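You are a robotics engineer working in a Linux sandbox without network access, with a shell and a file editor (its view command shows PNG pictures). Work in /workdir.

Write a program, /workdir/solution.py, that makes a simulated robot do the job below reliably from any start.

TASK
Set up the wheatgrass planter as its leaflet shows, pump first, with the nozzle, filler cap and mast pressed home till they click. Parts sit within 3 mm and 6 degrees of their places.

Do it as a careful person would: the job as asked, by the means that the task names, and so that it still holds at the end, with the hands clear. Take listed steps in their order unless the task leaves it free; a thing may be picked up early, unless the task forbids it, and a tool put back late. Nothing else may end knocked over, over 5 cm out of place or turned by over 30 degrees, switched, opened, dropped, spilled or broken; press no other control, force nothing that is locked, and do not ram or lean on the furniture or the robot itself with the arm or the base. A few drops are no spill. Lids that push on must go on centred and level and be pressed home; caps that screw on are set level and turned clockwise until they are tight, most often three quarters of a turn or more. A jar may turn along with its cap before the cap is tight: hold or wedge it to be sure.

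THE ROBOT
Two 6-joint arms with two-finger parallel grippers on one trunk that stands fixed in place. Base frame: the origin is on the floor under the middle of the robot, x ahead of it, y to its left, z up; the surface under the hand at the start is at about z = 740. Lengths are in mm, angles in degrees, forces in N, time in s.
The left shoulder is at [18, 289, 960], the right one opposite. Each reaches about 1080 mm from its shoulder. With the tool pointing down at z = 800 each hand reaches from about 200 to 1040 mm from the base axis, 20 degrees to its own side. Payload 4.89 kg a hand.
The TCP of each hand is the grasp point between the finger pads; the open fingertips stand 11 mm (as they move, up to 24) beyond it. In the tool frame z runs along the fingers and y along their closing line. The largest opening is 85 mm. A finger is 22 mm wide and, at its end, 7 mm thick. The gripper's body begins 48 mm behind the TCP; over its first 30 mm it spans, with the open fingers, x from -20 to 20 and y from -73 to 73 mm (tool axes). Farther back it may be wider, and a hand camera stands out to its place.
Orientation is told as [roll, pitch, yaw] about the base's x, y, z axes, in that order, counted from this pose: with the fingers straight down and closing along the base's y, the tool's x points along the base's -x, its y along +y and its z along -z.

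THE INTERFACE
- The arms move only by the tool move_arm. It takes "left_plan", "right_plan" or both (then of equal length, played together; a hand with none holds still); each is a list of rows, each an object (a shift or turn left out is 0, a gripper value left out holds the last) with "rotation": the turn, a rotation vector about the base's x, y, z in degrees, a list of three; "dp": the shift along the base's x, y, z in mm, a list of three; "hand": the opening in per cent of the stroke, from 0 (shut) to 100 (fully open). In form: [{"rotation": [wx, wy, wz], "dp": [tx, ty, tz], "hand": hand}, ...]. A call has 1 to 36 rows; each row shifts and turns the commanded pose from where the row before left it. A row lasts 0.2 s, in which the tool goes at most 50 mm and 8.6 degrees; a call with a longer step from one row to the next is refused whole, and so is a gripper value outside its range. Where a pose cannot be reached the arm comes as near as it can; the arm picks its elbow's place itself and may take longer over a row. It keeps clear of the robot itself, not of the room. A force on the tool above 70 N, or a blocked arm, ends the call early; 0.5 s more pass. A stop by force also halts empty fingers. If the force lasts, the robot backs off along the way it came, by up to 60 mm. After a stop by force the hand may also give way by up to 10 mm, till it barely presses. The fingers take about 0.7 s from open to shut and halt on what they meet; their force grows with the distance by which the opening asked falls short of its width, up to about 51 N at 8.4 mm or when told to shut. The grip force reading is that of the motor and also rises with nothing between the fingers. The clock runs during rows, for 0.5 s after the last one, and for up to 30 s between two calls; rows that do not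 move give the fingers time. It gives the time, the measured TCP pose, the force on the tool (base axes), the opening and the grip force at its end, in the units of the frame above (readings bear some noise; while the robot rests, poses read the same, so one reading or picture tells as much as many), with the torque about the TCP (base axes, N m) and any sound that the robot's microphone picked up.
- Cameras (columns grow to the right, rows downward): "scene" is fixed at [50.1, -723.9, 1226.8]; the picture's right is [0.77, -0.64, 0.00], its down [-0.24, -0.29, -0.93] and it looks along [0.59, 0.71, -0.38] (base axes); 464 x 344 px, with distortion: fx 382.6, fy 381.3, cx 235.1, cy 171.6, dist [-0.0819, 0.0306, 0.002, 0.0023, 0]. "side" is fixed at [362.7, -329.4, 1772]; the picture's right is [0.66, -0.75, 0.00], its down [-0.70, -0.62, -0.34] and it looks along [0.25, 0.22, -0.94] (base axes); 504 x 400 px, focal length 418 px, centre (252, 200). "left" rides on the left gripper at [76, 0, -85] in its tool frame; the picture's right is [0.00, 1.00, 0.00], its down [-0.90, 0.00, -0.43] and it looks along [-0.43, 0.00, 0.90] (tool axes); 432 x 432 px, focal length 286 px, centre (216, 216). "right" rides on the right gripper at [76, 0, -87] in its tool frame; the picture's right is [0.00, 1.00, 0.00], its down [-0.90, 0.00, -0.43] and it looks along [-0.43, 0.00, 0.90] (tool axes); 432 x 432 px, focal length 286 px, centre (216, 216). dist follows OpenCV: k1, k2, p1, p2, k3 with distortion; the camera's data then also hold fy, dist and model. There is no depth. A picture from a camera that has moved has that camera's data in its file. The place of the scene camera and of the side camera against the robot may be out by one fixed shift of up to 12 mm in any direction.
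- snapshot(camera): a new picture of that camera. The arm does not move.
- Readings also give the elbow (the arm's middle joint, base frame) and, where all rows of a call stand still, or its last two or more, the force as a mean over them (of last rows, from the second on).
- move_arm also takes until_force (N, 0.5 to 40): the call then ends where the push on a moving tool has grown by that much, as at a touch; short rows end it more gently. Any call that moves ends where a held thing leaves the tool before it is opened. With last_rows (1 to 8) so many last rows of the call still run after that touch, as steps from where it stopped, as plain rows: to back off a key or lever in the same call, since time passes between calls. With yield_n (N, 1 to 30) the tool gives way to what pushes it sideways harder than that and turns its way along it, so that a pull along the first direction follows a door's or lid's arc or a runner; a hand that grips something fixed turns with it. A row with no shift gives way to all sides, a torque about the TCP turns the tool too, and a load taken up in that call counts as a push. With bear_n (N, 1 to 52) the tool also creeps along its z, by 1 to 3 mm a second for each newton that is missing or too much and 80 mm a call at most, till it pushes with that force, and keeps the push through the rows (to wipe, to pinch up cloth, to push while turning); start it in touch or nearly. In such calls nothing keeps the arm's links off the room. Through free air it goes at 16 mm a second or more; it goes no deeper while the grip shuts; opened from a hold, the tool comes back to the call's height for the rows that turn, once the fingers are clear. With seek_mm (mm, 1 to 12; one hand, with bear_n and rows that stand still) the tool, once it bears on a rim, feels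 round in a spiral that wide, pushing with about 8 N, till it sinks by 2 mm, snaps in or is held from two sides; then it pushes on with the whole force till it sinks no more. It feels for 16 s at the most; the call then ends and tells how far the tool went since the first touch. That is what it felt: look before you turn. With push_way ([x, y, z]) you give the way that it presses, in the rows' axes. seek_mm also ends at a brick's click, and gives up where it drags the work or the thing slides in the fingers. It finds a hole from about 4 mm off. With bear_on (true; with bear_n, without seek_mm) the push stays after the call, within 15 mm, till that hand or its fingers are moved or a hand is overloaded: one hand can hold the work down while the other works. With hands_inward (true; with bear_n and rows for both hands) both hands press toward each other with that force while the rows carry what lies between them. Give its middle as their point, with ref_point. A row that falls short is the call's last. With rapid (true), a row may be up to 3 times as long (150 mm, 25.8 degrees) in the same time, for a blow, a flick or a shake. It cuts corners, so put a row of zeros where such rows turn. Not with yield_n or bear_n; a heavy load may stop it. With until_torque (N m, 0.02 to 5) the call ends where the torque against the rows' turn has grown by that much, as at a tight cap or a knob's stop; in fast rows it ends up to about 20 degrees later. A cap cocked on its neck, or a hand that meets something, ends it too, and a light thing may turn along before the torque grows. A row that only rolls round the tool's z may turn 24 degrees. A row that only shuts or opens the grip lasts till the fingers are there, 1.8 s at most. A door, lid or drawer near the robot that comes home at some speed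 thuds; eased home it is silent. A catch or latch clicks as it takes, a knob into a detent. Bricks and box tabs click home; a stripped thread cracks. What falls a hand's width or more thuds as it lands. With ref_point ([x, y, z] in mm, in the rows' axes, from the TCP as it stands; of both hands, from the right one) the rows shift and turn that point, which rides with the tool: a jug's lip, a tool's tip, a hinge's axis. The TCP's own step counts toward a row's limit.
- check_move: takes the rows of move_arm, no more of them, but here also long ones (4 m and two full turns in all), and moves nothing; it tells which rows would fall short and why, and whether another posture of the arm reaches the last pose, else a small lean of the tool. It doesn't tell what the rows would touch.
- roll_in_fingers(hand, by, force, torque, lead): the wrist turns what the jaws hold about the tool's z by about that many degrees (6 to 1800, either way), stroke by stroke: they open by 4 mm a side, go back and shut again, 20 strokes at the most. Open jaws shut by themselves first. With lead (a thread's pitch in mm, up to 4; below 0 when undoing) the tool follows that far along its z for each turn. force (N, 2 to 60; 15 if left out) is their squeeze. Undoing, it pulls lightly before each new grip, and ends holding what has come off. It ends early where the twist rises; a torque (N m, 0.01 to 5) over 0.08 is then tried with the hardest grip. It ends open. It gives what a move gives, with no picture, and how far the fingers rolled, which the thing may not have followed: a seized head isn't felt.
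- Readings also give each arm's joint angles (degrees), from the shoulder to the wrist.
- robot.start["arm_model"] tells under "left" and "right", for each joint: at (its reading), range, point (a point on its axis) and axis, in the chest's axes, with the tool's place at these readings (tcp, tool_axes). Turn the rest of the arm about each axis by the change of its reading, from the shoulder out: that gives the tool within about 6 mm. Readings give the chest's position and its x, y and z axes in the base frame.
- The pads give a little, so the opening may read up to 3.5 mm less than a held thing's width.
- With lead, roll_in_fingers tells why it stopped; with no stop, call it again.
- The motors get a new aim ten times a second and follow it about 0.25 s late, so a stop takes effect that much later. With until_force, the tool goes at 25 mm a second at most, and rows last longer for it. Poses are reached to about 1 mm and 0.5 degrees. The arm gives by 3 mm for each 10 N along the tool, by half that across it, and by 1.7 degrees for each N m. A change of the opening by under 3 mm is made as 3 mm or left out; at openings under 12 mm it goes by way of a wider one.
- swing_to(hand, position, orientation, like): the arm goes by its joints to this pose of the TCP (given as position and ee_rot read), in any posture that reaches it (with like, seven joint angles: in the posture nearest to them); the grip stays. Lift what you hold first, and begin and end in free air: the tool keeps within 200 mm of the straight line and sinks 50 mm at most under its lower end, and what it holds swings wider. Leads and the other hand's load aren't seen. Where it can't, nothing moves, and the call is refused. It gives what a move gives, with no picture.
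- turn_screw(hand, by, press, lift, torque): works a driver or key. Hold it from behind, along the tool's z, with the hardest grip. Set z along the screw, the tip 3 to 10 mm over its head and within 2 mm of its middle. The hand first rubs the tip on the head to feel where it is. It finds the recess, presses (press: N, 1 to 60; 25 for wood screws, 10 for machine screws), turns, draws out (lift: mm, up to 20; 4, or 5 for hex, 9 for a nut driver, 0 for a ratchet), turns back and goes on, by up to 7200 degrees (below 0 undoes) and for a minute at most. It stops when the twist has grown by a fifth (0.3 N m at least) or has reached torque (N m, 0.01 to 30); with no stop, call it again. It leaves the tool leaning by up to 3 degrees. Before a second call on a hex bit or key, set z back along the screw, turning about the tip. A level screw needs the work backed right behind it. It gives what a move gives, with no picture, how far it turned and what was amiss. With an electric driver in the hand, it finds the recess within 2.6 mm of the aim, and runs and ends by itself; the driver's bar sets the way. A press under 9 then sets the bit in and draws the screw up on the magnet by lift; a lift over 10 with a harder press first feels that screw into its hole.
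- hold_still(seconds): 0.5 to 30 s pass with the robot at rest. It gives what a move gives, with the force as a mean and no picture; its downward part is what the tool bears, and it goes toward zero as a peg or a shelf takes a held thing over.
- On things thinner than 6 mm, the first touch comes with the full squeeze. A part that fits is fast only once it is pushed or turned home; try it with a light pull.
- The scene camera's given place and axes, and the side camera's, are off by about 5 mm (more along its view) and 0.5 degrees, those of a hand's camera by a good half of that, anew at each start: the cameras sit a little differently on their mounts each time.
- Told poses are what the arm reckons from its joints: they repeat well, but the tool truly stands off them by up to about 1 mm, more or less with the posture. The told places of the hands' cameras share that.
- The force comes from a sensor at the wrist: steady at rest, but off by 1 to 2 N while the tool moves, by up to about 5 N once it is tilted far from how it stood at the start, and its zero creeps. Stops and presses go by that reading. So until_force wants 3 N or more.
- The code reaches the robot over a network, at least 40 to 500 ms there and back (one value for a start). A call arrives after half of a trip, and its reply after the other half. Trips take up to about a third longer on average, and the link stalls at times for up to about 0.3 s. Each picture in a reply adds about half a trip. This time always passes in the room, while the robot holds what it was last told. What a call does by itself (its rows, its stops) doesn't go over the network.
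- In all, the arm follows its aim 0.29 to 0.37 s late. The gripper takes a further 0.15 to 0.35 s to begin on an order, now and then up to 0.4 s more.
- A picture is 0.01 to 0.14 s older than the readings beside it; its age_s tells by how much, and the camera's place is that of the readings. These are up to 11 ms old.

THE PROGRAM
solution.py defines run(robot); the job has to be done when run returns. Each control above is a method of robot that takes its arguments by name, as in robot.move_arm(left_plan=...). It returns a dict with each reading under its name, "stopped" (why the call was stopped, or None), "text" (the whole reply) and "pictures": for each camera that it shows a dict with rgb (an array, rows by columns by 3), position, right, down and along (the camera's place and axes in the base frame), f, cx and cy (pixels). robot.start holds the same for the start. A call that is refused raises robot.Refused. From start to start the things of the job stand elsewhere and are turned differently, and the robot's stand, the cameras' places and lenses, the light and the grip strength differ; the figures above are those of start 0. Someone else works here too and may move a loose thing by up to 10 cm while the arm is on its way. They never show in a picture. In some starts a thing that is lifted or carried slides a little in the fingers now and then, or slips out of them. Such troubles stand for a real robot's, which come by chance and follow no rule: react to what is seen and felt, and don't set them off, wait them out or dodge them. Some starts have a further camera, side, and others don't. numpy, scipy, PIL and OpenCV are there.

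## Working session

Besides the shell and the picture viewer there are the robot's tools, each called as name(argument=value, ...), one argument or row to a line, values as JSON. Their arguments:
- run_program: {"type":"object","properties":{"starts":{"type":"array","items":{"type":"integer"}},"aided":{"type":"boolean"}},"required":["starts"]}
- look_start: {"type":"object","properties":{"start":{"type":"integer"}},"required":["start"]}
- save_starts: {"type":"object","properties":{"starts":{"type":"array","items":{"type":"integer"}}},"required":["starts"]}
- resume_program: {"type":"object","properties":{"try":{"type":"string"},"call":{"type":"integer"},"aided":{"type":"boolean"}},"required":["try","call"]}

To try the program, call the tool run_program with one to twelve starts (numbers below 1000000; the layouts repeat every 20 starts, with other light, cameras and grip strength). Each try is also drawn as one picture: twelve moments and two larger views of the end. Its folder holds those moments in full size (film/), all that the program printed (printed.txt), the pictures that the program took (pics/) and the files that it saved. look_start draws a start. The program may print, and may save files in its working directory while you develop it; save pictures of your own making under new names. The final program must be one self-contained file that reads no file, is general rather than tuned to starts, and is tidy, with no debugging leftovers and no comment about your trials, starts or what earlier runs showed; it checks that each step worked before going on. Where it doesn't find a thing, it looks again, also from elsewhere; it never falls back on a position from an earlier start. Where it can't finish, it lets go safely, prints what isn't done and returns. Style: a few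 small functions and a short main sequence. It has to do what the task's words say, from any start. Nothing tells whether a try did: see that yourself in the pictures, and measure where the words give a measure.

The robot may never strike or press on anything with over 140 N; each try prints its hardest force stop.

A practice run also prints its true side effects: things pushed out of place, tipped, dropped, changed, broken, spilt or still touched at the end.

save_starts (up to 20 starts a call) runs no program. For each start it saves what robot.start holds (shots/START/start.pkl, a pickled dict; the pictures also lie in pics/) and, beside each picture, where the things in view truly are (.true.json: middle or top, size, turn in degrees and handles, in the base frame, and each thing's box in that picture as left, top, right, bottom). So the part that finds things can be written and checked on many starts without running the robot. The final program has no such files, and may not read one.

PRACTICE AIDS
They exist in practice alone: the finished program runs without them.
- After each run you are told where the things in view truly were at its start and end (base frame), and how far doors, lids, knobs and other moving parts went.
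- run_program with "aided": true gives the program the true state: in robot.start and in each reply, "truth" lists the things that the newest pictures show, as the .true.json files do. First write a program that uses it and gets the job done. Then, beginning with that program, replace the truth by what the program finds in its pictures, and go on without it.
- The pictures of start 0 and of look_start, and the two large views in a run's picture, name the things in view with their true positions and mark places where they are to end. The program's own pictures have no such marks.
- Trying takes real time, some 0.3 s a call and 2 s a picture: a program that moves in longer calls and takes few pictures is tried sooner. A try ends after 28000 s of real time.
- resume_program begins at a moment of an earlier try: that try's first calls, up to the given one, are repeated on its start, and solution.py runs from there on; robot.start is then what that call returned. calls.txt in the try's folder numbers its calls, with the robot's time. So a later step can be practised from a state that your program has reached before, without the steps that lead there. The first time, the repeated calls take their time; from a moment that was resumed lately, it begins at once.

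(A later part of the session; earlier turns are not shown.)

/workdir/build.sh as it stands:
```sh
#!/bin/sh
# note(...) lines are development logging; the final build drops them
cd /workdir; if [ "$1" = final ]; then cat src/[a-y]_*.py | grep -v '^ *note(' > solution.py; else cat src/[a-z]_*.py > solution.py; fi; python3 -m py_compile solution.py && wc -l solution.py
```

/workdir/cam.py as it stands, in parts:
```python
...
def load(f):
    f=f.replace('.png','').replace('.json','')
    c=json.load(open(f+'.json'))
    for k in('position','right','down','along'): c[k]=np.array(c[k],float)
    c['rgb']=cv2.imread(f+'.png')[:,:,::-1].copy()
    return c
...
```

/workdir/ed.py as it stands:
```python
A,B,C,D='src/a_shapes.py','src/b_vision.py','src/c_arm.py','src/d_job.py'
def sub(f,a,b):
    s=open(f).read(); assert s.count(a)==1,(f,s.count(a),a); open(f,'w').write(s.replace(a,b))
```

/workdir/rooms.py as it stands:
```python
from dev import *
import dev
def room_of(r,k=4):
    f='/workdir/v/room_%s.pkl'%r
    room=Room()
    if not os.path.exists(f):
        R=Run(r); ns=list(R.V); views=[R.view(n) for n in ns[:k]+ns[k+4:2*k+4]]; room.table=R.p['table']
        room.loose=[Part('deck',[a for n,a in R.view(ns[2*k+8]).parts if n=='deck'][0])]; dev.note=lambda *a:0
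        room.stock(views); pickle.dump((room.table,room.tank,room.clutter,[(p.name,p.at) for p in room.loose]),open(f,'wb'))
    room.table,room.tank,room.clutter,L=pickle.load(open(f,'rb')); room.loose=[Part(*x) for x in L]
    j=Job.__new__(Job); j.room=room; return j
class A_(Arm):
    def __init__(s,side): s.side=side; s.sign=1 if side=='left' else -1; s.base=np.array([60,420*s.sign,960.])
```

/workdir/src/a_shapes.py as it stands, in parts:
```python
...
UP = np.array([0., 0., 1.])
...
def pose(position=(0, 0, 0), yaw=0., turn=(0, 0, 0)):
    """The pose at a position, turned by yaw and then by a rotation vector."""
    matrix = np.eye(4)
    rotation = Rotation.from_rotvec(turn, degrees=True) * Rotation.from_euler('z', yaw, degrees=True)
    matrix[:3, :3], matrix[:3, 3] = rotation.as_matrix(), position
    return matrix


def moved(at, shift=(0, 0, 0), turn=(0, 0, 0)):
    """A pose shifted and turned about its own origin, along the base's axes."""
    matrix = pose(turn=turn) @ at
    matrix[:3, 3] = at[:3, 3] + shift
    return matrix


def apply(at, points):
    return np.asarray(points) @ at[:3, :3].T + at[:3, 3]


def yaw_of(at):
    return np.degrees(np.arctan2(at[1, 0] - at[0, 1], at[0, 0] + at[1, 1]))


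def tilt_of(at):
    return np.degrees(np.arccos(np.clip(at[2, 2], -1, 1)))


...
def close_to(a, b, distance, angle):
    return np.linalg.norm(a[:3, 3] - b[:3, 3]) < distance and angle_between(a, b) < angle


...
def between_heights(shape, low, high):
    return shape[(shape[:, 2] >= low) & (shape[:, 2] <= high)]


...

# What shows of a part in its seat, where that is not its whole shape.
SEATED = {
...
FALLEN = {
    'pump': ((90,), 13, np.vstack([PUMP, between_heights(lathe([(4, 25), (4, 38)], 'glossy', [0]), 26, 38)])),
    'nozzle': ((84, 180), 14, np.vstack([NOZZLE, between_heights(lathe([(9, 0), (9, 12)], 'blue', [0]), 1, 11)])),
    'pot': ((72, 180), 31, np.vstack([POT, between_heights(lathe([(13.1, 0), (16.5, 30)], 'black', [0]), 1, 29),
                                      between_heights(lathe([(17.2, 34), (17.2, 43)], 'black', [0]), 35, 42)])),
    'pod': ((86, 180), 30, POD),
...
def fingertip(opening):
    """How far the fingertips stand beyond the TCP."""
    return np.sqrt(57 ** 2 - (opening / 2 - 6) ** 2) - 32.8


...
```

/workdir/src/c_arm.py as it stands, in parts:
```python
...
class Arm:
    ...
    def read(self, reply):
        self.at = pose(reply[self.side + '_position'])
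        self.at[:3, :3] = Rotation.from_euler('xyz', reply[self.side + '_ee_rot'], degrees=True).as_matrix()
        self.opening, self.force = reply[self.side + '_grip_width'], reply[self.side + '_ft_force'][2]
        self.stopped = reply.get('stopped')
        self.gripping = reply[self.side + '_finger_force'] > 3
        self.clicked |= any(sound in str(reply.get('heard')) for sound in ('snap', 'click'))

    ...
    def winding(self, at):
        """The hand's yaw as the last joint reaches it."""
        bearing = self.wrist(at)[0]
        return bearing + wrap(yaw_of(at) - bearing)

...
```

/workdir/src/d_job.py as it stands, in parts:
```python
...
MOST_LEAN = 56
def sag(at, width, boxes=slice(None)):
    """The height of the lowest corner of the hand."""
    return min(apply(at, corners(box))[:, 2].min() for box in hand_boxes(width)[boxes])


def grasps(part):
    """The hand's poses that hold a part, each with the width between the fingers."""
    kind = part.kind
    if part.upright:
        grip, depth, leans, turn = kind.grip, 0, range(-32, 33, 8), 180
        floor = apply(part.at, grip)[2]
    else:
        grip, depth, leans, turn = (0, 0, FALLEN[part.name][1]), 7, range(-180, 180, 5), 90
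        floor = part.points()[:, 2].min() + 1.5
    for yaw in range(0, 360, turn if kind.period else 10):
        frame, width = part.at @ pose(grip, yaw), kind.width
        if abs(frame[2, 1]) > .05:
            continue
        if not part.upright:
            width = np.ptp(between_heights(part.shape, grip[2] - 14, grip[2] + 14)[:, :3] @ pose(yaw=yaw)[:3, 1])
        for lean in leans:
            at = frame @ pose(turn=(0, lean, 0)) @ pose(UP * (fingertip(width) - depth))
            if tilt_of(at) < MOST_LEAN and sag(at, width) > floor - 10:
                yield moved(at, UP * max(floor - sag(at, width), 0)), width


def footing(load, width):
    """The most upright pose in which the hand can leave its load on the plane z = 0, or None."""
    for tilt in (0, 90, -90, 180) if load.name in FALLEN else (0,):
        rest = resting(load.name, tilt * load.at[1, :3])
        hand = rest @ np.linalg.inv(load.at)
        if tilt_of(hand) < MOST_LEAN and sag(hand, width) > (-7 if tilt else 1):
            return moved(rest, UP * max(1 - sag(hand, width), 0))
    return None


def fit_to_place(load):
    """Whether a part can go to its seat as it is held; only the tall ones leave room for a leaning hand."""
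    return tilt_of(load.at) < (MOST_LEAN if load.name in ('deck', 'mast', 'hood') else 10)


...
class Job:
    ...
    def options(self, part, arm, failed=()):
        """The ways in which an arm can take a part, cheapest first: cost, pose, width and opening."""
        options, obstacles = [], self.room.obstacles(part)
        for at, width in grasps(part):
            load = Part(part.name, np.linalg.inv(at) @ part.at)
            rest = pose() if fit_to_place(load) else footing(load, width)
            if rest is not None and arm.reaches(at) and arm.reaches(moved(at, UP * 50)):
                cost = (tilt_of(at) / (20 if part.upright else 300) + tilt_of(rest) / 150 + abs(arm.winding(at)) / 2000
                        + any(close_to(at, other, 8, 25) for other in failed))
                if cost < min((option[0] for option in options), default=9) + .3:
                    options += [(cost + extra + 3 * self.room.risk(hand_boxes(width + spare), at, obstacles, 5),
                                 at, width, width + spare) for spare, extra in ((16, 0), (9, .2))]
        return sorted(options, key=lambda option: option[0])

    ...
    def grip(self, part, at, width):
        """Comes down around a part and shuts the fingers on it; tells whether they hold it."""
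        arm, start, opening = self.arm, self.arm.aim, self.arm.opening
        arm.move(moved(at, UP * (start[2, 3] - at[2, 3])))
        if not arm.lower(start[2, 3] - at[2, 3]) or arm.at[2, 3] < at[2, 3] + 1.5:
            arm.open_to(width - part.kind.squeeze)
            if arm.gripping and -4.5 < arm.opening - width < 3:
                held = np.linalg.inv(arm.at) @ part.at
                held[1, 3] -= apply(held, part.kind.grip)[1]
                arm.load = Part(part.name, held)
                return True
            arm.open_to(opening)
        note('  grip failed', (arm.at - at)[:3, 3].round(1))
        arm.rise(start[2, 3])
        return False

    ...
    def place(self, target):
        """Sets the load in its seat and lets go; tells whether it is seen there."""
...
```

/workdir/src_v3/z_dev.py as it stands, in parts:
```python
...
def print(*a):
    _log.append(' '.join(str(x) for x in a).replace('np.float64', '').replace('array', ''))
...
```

```bash
cd /workdir && export OMP_NUM_THREADS=1 OPENBLAS_NUM_THREADS=1 && python3 - <<'E'
from ed import *
sub(A,"""# What shows of a part in its seat""","""# Holds across a part, with their widths, by which it can be brought to a handier place.
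CROSSWISE = {'pump': [((0, 0, 12), 26)], 'hood': [((-55, -40, 3), 44), ((-55, 40, 3), 44)]}

# What shows of a part in its seat""")
s=open(D).read(); i=s.index("def grasps(part):"); j=s.index("def footing(")
s=s[:i]+'''def holds(part):
    """Frames in a part at which it can be held, with y along the closing line, each with the width there."""
    kind = part.kind
    if part.upright:
        return ([(pose(kind.grip, yaw), kind.width) for yaw in range(0, 360, 180 if kind.period else 10)]
                + [(pose(grip, yaw), width) for grip, width in CROSSWISE.get(part.name, ()) for yaw in (90, 270)])
    height = FALLEN[part.name][1]
    points = between_heights(part.shape, height - 14, height + 14)[:, :3]
    frames = [pose(UP * height, yaw) for yaw in range(0, 360, 90 if kind.period else 10)]
    return [(frame, np.ptp(points @ frame[:3, 1])) for frame in frames if abs((part.at @ frame)[2, 1]) < .05]


def grasps(part):
    """The hand's poses that hold a part, each with the width between the fingers."""
    depth, leans = (0, range(-32, 33, 8)) if part.upright else (7, range(-180, 180, 5))
    floor = part.points()[:, 2].min() + (part.kind.grip[2] if part.upright else 1.5)
    for frame, width in holds(part):
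        for lean in leans:
            at = part.at @ frame @ pose(turn=(0, lean, 0)) @ pose(UP * (fingertip(width) - depth))
            if tilt_of(at) < MOST_LEAN and sag(at, width) > floor - 10:
                yield moved(at, UP * max(floor - sag(at, width), 0)), width


'''+s[j:]
open(D,'w').write(s)
sub(D,"""    return tilt_of(load.at) < (MOST_LEAN if load.name in ('deck', 'mast', 'hood') else 10)""",
"""    crosswise = load.name in CROSSWISE and abs(load.at[1, 1]) < .5
    return not crosswise and tilt_of(load.at) < (MOST_LEAN if load.name in ('deck', 'mast', 'hood') else 10)""")
sub(D,"""                cost = (tilt_of(at) / (20 if part.upright else 300) + tilt_of(rest) / 150 + abs(arm.winding(at)) / 2000
                        + any(close_to(at, other, 8, 25) for other in failed))
                if cost < min((option[0] for option in options), default=9) + .3:""",
"""                cost = (tilt_of(at) / (25 if part.upright else 300) + abs(arm.winding(at)) / 2000
                        + .5 * (not fit_to_place(load)) + tilt_of(rest) / 150
                        + 2 * any(close_to(at, other, 8, 25) for other in failed))
                if cost < min((option[0] for option in options), default=9) + .3:""")
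sub(D,"held[1, 3] -= apply(held, part.kind.grip)[1]","held[1, 3] -= (np.linalg.inv(arm.at) @ at)[1, 3]    # the fingers centre it")
E
cat > t29.py <<'E'
from rooms import *
for r in ('017_start34','017_start26'):
    j=room_of(r); room=j.room
    for p in room.loose:
        if p.name=='leaflet': continue
        o=min(j.options(p,A_('left'))[:1]+j.options(p,A_('right'))[:1],key=lambda o:o[0])
        print(p.name,(round(float(o[0]),2),round(yaw_of(o[1])),round(tilt_of(o[1])),round(float(o[2]))),end=' ')
    print()
E
python3 t29.py; ./build.sh
```

```text
deck (0.04, 0, 0, 44) mast (0.01, -22, 0, 24) hood (0.55, 86, 8, 29) pot (0.0, 0, 0, 35) pot (0.0, 0, 0, 35) pot (0.04, -70, 0, 35) pot (0.0, 0, 0, 35) pod (0.19, -70, 0, 25) pod (0.03, 40, 0, 25) pod (0.02, 0, 0, 25) pod (0.0, 0, 0, 25) dome (0.06, 90, 0, 41) dome (0.02, -20, 0, 41) dome (0.05, 90, 0, 41) dome (0.01, 0, 0, 41) float (0.02, 0, 0, 22) cap (0.04, -60, 0, 28) nozzle (0.01, 0, 0, 21) pump (1.66, -128, 24, 26) 
deck (0.01, -1, 0, 44) mast (0.01, -6, 0, 24) hood (0.41, 87, 0, 29) pot (0.02, 0, 0, 35) pot (0.01, -10, 0, 35) pot (0.08, -130, 0, 35) pot (0.07, 40, 0, 35) pod (0.05, -10, 0, 25) pod (0.07, -80, 0, 25) pod (0.2, 60, 0, 25) pod (0.27, -90, 0, 25) dome (0.06, 90, 0, 41) dome (0.23, -100, 0, 41) dome (0.36, 40, 0, 41) dome (0.04, 60, 0, 41) float (0.02, -20, 0, 22) cap (0.0, 0, 0, 28) nozzle (1.76, 70, 8, 21) pump (0.29, 57, 0, 36) 
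1354 solution.py
```

run_program(
  starts=[26,34,24,25,28,32],
  aided=true,
)

```text
start 26: the program ran to its end; ended at 905 s after 338 calls; force stops 0; side effects: none; picture: runs/018_start26/film.png
truly, at the start (base frame, mm): black water pump middle [500.0, -143.0, 759.0], turned -35.0 degrees; teal planter deck middle [734.0, 77.0, 755.0], turned -91.0 degrees; black net pot middle [435.0, 54.0, 761.0], turned -70.0 degrees; brown seed pod middle [470.0, -11.0, 764.0], turned -15.0 degrees; clear dome middle [544.0, 268.0, 757.0], turned 45.0 degrees; black net pot middle [846.0, -324.0, 761.0], turned 94.0 degrees; brown seed pod middle [635.0, -303.0, 764.0], turned 95.0 degrees; clear dome middle [415.0, 259.0, 757.0], turned 78.0 degrees; black net pot middle [668.0, -158.0, 761.0], turned 104.0 degrees; brown seed pod middle [833.0, -240.0, 764.0], turned 98.0 degrees; clear dome middle [417.0, 334.0, 757.0], turned 46.0 degrees; black net pot middle [722.0, -255.0, 761.0], turned -134.0 degrees; brown seed pod middle [608.0, -256.0, 764.0], turned 79.0 degrees; clear dome middle [446.0, 121.0, 757.0], turned 3.0 degrees; red level float middle [563.0, -208.0, 767.0], turned 162.0 degrees; white lamp hood middle [872.0, 350.0, 750.0], turned -3.0 degrees
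truly, at the end (base frame, mm): black water pump middle [552.0, 50.0, 764.0], turned -90.0 degrees; teal planter deck middle [576.0, 49.0, 817.0], turned -90.0 degrees; black net pot middle [591.0, 145.0, 801.0], turned -110.0 degrees; brown seed pod middle [591.0, 145.0, 807.0], turned -14.0 degrees; clear dome middle [590.0, 81.0, 830.0], turned 99.0 degrees; black net pot middle [590.0, -47.0, 801.0], turned -135.0 degrees; brown seed pod middle [589.0, -46.0, 807.0], turned -173.0 degrees; clear dome middle [590.0, 16.0, 830.0], turned -27.0 degrees; black net pot middle [590.0, 80.0, 801.0], turned 114.0 degrees; brown seed pod middle [590.0, 81.0, 807.0], turned 39.0 degrees; clear dome middle [591.0, 146.0, 830.0], turned 1.0 degrees; black net pot middle [590.0, 16.0, 801.0], turned -133.0 degrees; brown seed pod middle [590.0, 16.0, 807.0], turned 159.0 degrees; clear dome middle [589.0, -47.0, 830.0], turned 2.0 degrees; red level float middle [545.0, -16.0, 799.0], turned 162.0 degrees; white lamp hood middle [611.0, 50.0, 920.0], turned -90.0 degrees
  seated 0.25 [-0.7 -1. ]
No longer seen in place: hood. | calls 338 real 1340 s

start 34: the program ran to its end; ended at 1088 s after 561 calls; force stops 0; side effects: none; picture: runs/018_start34/film.png
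truly, at the start (base frame, mm): black water pump middle [1008.0, -220.0, 759.0], turned 53.0 degrees; teal planter deck middle [828.0, 105.0, 755.0], turned -91.0 degrees; black net pot middle [519.0, 182.0, 761.0], turned 83.0 degrees; brown seed pod middle [616.0, -99.0, 764.0], turned 8.0 degrees; clear dome middle [426.0, 142.0, 757.0], turned -62.0 degrees; black net pot middle [480.0, -95.0, 761.0], turned 144.0 degrees; brown seed pod middle [570.0, -266.0, 764.0], turned -16.0 degrees; clear dome middle [804.0, 340.0, 757.0], turned -88.0 degrees; black net pot middle [566.0, -27.0, 761.0], turned -112.0 degrees; brown seed pod middle [788.0, -207.0, 764.0], turned 66.0 degrees; clear dome middle [844.0, 278.0, 757.0], turned 2.0 degrees; black net pot middle [588.0, -199.0, 761.0], turned -2.0 degrees; brown seed pod middle [888.0, -107.0, 764.0], turned -122.0 degrees; clear dome middle [431.0, 283.0, 757.0], turned 103.0 degrees; red level float middle [695.0, -190.0, 767.0], turned 90.0 degrees; white lamp hood middle [957.0, 377.0, 750.0], turned 175.0 degrees
truly, at the end (base frame, mm): black water pump middle [651.0, 99.0, 764.0], turned 90.0 degrees; teal planter deck middle [675.0, 100.0, 817.0], turned -90.0 degrees; black net pot middle [690.0, 196.0, 801.0], turned 82.0 degrees; brown seed pod middle [690.0, 196.0, 807.0], turned -42.0 degrees; clear dome middle [690.0, 4.0, 830.0], turned -60.0 degrees; black net pot middle [690.0, 68.0, 801.0], turned 144.0 degrees; brown seed pod middle [689.0, 5.0, 807.0], turned 5.0 degrees; clear dome middle [689.0, 197.0, 830.0], turned -133.0 degrees; black net pot middle [689.0, 131.0, 801.0], turned -108.0 degrees; brown seed pod middle [690.0, 69.0, 807.0], turned 56.0 degrees; clear dome middle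 [689.0, 69.0, 830.0], turned 77.0 degrees; black net pot middle [689.0, 4.0, 801.0], turned 70.0 degrees; brown seed pod middle [689.0, 132.0, 807.0], turned -117.0 degrees; clear dome middle [689.0, 130.0, 830.0], turned 147.0 degrees; red level float middle [644.0, 35.0, 799.0], turned 71.0 degrees; white lamp hood middle [710.0, 100.0, 920.0], turned -90.0 degrees
  seated 0.43 [ 0.5 -0.2]
No longer seen in place: hood. | calls 561 real 2192 s

start 24: the program ran to its end; ended at 679 s after 309 calls; force stops 0; side effects: none; picture: runs/018_start24/film.png
truly, at the start (base frame, mm): black water pump middle [572.0, -144.0, 759.0], turned -13.0 degrees; teal planter deck middle [737.0, 38.0, 755.0], turned -91.0 degrees; black net pot middle [498.0, -171.0, 761.0], turned 15.0 degrees; brown seed pod middle [494.0, -260.0, 764.0], turned 144.0 degrees; clear dome middle [356.0, 241.0, 757.0], turned -147.0 degrees; black net pot middle [584.0, -223.0, 761.0], turned 31.0 degrees; brown seed pod middle [570.0, -290.0, 764.0], turned 60.0 degrees; clear dome middle [595.0, 326.0, 757.0], turned -12.0 degrees; black net pot middle [867.0, -282.0, 761.0], turned -7.0 degrees; brown seed pod middle [739.0, -175.0, 764.0], turned -24.0 degrees; clear dome middle [446.0, 61.0, 757.0], turned 0.0 degrees; black net pot middle [307.0, -81.0, 761.0], turned -154.0 degrees; brown seed pod middle [629.0, -134.0, 764.0], turned -99.0 degrees; clear dome middle [576.0, 240.0, 757.0], turned -172.0 degrees; red level float middle [749.0, -309.0, 767.0], turned -3.0 degrees; white lamp hood middle [870.0, 376.0, 750.0], turned -147.0 degrees
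truly, at the end (base frame, mm): black water pump middle [552.0, 50.0, 764.0], turned -90.0 degrees; teal planter deck middle [575.0, 49.0, 817.0], turned -90.0 degrees; black net pot middle [588.0, 82.0, 801.0], turned 93.0 degrees; brown seed pod middle [588.0, 16.0, 807.0], turned -147.0 degrees; clear dome middle [588.0, 82.0, 830.0], turned 168.0 degrees; black net pot middle [589.0, 16.0, 801.0], turned 171.0 degrees; brown seed pod middle [589.0, -47.0, 807.0], turned 132.0 degrees; clear dome middle [588.0, 144.0, 830.0], turned -147.0 degrees; black net pot middle [590.0, -47.0, 801.0], turned 45.0 degrees; brown seed pod middle [589.0, 82.0, 807.0], turned -26.0 degrees; clear dome middle [590.0, -47.0, 830.0], turned 0.0 degrees; black net pot middle [589.0, 145.0, 801.0], turned 117.0 degrees; brown seed pod middle [588.0, 145.0, 807.0], turned -28.0 degrees; clear dome middle [588.0, 17.0, 830.0], turned -27.0 degrees; red level float middle [543.0, -16.0, 799.0], turned 86.0 degrees; white lamp hood middle [870.0, 376.0, 750.0], turned -147.0 degrees
  spot cap [((0.3), ([ 741., -425.,  749.]), 64), ((0.0), ([595., 149., 810.]), 0)]
Stopped: the cap is not to be seen. Not fitted: cap, mast, hood | calls 309 real 928 s

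start 25: the program ran to its end; ended at 843 s after 332 calls; force stops 0; side effects: none; picture: runs/018_start25/film.png
truly, at the start (base frame, mm): black water pump middle [788.0, -97.0, 759.0], turned 125.0 degrees; teal planter deck middle [782.0, 84.0, 755.0], turned -90.0 degrees; black net pot middle [753.0, -185.0, 761.0], turned 176.0 degrees; brown seed pod middle [514.0, 92.0, 764.0], turned 53.0 degrees; clear dome middle [560.0, 365.0, 757.0], turned -48.0 degrees; black net pot middle [574.0, -102.0, 761.0], turned -107.0 degrees; brown seed pod middle [375.0, 60.0, 764.0], turned -48.0 degrees; clear dome middle [428.0, 125.0, 757.0], turned 126.0 degrees; black net pot middle [823.0, -166.0, 761.0], turned -106.0 degrees; brown seed pod middle [636.0, -92.0, 764.0], turned -102.0 degrees; clear dome middle [462.0, 378.0, 757.0], turned 124.0 degrees; black net pot middle [402.0, -128.0, 761.0], turned 68.0 degrees; brown seed pod middle [841.0, -271.0, 764.0], turned 118.0 degrees; clear dome middle [510.0, 176.0, 757.0], turned 145.0 degrees; red level float middle [682.0, -174.0, 767.0], turned -162.0 degrees; white lamp hood middle [821.0, 396.0, 750.0], turned -174.0 degrees
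truly, at the end (base frame, mm): black water pump middle [602.0, 100.0, 764.0], turned 90.0 degrees; teal planter deck middle [626.0, 100.0, 817.0], turned -90.0 degrees; black net pot middle [640.0, 4.0, 801.0], turned 136.0 degrees; brown seed pod middle [641.0, 196.0, 807.0], turned -37.0 degrees; clear dome middle [640.0, 132.0, 830.0], turned -63.0 degrees; black net pot middle [641.0, 196.0, 801.0], turned -157.0 degrees; brown seed pod middle [640.0, 132.0, 807.0], turned -137.0 degrees; clear dome middle [640.0, 5.0, 830.0], turned -94.0 degrees; black net pot middle [640.0, 68.0, 801.0], turned -26.0 degrees; brown seed pod middle [641.0, 67.0, 807.0], turned -11.0 degrees; clear dome middle [640.0, 196.0, 830.0], turned -10.0 degrees; black net pot middle [641.0, 131.0, 801.0], turned -12.0 degrees; brown seed pod middle [641.0, 5.0, 807.0], turned 46.0 degrees; clear dome middle [640.0, 68.0, 830.0], turned -170.0 degrees; red level float middle [594.0, 35.0, 799.0], turned -162.0 degrees; white lamp hood middle [661.0, 101.0, 920.0], turned -91.0 degrees
  seated 0.45 [-0.3 -0.3]
No longer seen in place: hood. | calls 332 real 1223 s

start 28: the program ran to its end; ended at 757 s after 368 calls; force stops 0; side effects: none; picture: runs/018_start28/film.png
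truly, at the start (base frame, mm): black water pump middle [446.0, -208.0, 759.0], turned 22.0 degrees; teal planter deck middle [733.0, 7.0, 755.0], turned -92.0 degrees; black net pot middle [670.0, -185.0, 761.0], turned -80.0 degrees; brown seed pod middle [460.0, -137.0, 764.0], turned -80.0 degrees; clear dome middle [520.0, 193.0, 757.0], turned 134.0 degrees; black net pot middle [808.0, -355.0, 761.0], turned 26.0 degrees; brown seed pod middle [784.0, -196.0, 764.0], turned -109.0 degrees; clear dome middle [488.0, 300.0, 757.0], turned 18.0 degrees; black net pot middle [474.0, -277.0, 761.0], turned -102.0 degrees; brown seed pod middle [468.0, -359.0, 764.0], turned 16.0 degrees; clear dome middle [367.0, 221.0, 757.0], turned 162.0 degrees; black net pot middle [658.0, -341.0, 761.0], turned 9.0 degrees; brown seed pod middle [537.0, -182.0, 764.0], turned -32.0 degrees; clear dome middle [418.0, -8.0, 757.0], turned -71.0 degrees; red level float middle [779.0, -285.0, 767.0], turned 12.0 degrees; white lamp hood middle [825.0, 284.0, 750.0], turned 179.0 degrees
truly, at the end (base frame, mm): black water pump middle [551.0, 0.0, 764.0], turned 90.0 degrees; teal planter deck middle [576.0, 1.0, 817.0], turned -90.0 degrees; black net pot middle [590.0, 96.0, 801.0], turned -70.0 degrees; brown seed pod middle [590.0, 97.0, 807.0], turned -80.0 degrees; clear dome middle [588.0, -31.0, 830.0], turned -112.0 degrees; black net pot middle [590.0, -95.0, 801.0], turned 79.0 degrees; brown seed pod middle [589.0, -31.0, 807.0], turned -109.0 degrees; clear dome middle [590.0, 97.0, 830.0], turned -27.0 degrees; black net pot middle [590.0, 32.0, 801.0], turned -101.0 degrees; brown seed pod middle [590.0, -95.0, 807.0], turned 44.0 degrees; clear dome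 middle [590.0, 32.0, 830.0], turned -168.0 degrees; black net pot middle [589.0, -31.0, 801.0], turned 106.0 degrees; brown seed pod middle [589.0, 32.0, 807.0], turned -119.0 degrees; clear dome middle [590.0, -95.0, 830.0], turned -71.0 degrees; red level float middle [544.0, -63.0, 799.0], turned 23.0 degrees; white lamp hood middle [610.0, 0.0, 920.0], turned -90.0 degrees
  seated 0.51 [-0.3 -0.2]
The planter is set up. | calls 368 real 1376 s

start 32: the program ran to its end; ended at 462 s after 164 calls; force stops 0; side effects: none; picture: runs/018_start32/film.png
truly, at the start (base frame, mm): black water pump middle [895.0, -187.0, 759.0], turned -40.0 degrees; teal planter deck middle [784.0, 93.0, 755.0], turned -89.0 degrees; black net pot middle [429.0, -220.0, 761.0], turned 83.0 degrees; brown seed pod middle [701.0, -253.0, 764.0], turned -152.0 degrees; clear dome middle [618.0, 311.0, 757.0], turned -40.0 degrees; black net pot middle [467.0, 138.0, 761.0], turned -36.0 degrees; brown seed pod middle [746.0, -167.0, 764.0], turned -34.0 degrees; clear dome middle [476.0, 288.0, 757.0], turned 73.0 degrees; black net pot middle [830.0, -170.0, 761.0], turned 171.0 degrees; brown seed pod middle [512.0, -82.0, 764.0], turned -119.0 degrees; clear dome middle [518.0, 45.0, 757.0], turned -45.0 degrees; black net pot middle [440.0, -32.0, 761.0], turned 64.0 degrees; brown seed pod middle [519.0, -274.0, 764.0], turned -131.0 degrees; clear dome middle [431.0, 398.0, 757.0], turned -6.0 degrees; red level float middle [639.0, -229.0, 767.0], turned 31.0 degrees; white lamp hood middle [819.0, 392.0, 750.0], turned 179.0 degrees
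truly, at the end (base frame, mm): black water pump middle [363.0, 221.0, 757.0], turned 0.0 degrees; teal planter deck middle [784.0, 93.0, 755.0], turned -89.0 degrees; black net pot middle [429.0, -220.0, 761.0], turned 83.0 degrees; brown seed pod middle [701.0, -253.0, 764.0], turned -152.0 degrees; clear dome middle [618.0, 311.0, 757.0], turned -40.0 degrees; black net pot middle [467.0, 138.0, 761.0], turned -36.0 degrees; brown seed pod middle [746.0, -167.0, 764.0], turned -34.0 degrees; clear dome middle [476.0, 288.0, 757.0], turned 73.0 degrees; black net pot middle [830.0, -170.0, 761.0], turned 171.0 degrees; brown seed pod middle [512.0, -82.0, 764.0], turned -119.0 degrees; clear dome middle [518.0, 45.0, 757.0], turned -45.0 degrees; black net pot middle [440.0, -32.0, 761.0], turned 64.0 degrees; brown seed pod middle [519.0, -274.0, 764.0], turned -131.0 degrees; clear dome middle [431.0, 398.0, 757.0], turned -6.0 degrees; red level float middle [639.0, -229.0, 767.0], turned 31.0 degrees; white lamp hood middle [819.0, 392.0, 750.0], turned 179.0 degrees
  pump close [((0.53), ([-5.7, -3.3]), 0)]
Stopped: the pump could not be taken. Not fitted: pump, nozzle, deck, pot, pot, pot, pot, pod, pod, pod, pod, dome, dome, dome, dome, float, cap, mast, hood | calls 164 real 683 s
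```

```bash
cd /workdir && ls && wc -l src/*.py && cat odd.sh lg.sh build.sh
```

```text
__pycache__
build.sh
c1.py
c2.py
calls.py
cam.py
cand.pkl
cand.py
dev.py
ec.py
ed.py
es.py
ev.py
fitdev.py
hL.npy
lg.sh
lib0.py
m1.py
m2.py
m3.py
mkset.py
mont.py
odd.sh
pf.py
pics
proto.py
rooms.py
runs
set.pkl
shots
show_truth.py
solution.py
src
src_v1
src_v2
src_v3
start0
t1.py
t10.py
t11.py
t12.py
t13.py
t14.py
t15.py
t16.py
t17.py
t18.py
t19.py
t2.py
t20.py
t21.py
t22.py
t23.py
t24.py
t25.py
t26.py
t27.py
t28.py
t29.py
t3.py
t4.py
t5.py
t6.py
t7.py
t8.py
t9.py
v
  304 src/a_shapes.py
  279 src/b_vision.py
  139 src/c_arm.py
  589 src/d_job.py
   43 src/z_dev.py
 1354 total
#!/bin/sh
# only the parts whose log shows something unusual
for r in "$@"; do echo "== $r"; ./lg.sh $r | grep -E 'spot|aside|failed|dropped|stopped|Stopped|seek|top press|touch False|Trace|Error|no click|close.*close' | sed 's/((/(/g; s/(\[/[/g; s/\])/]/g' | cut -c1-${W:-1100}; done
#!/bin/sh
# compact log: one line per part
grep -v -e '\[pic' -e HELD /workdir/runs/$1*/log.txt | sed 's/  */ /g; s/\[ /[/g; s/; stopped None//' | awk '/^[a-zA-Z]/{printf "\n%s",$0;next}{printf " |%s",$0}'; echo
#!/bin/sh
# note(...) lines are development logging; the final build drops them
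cd /workdir; if [ "$1" = final ]; then cat src/[a-y]_*.py | grep -v '^ *note(' > solution.py; else cat src/[a-z]_*.py > solution.py; fi; python3 -m py_compile solution.py && wc -l solution.py
```

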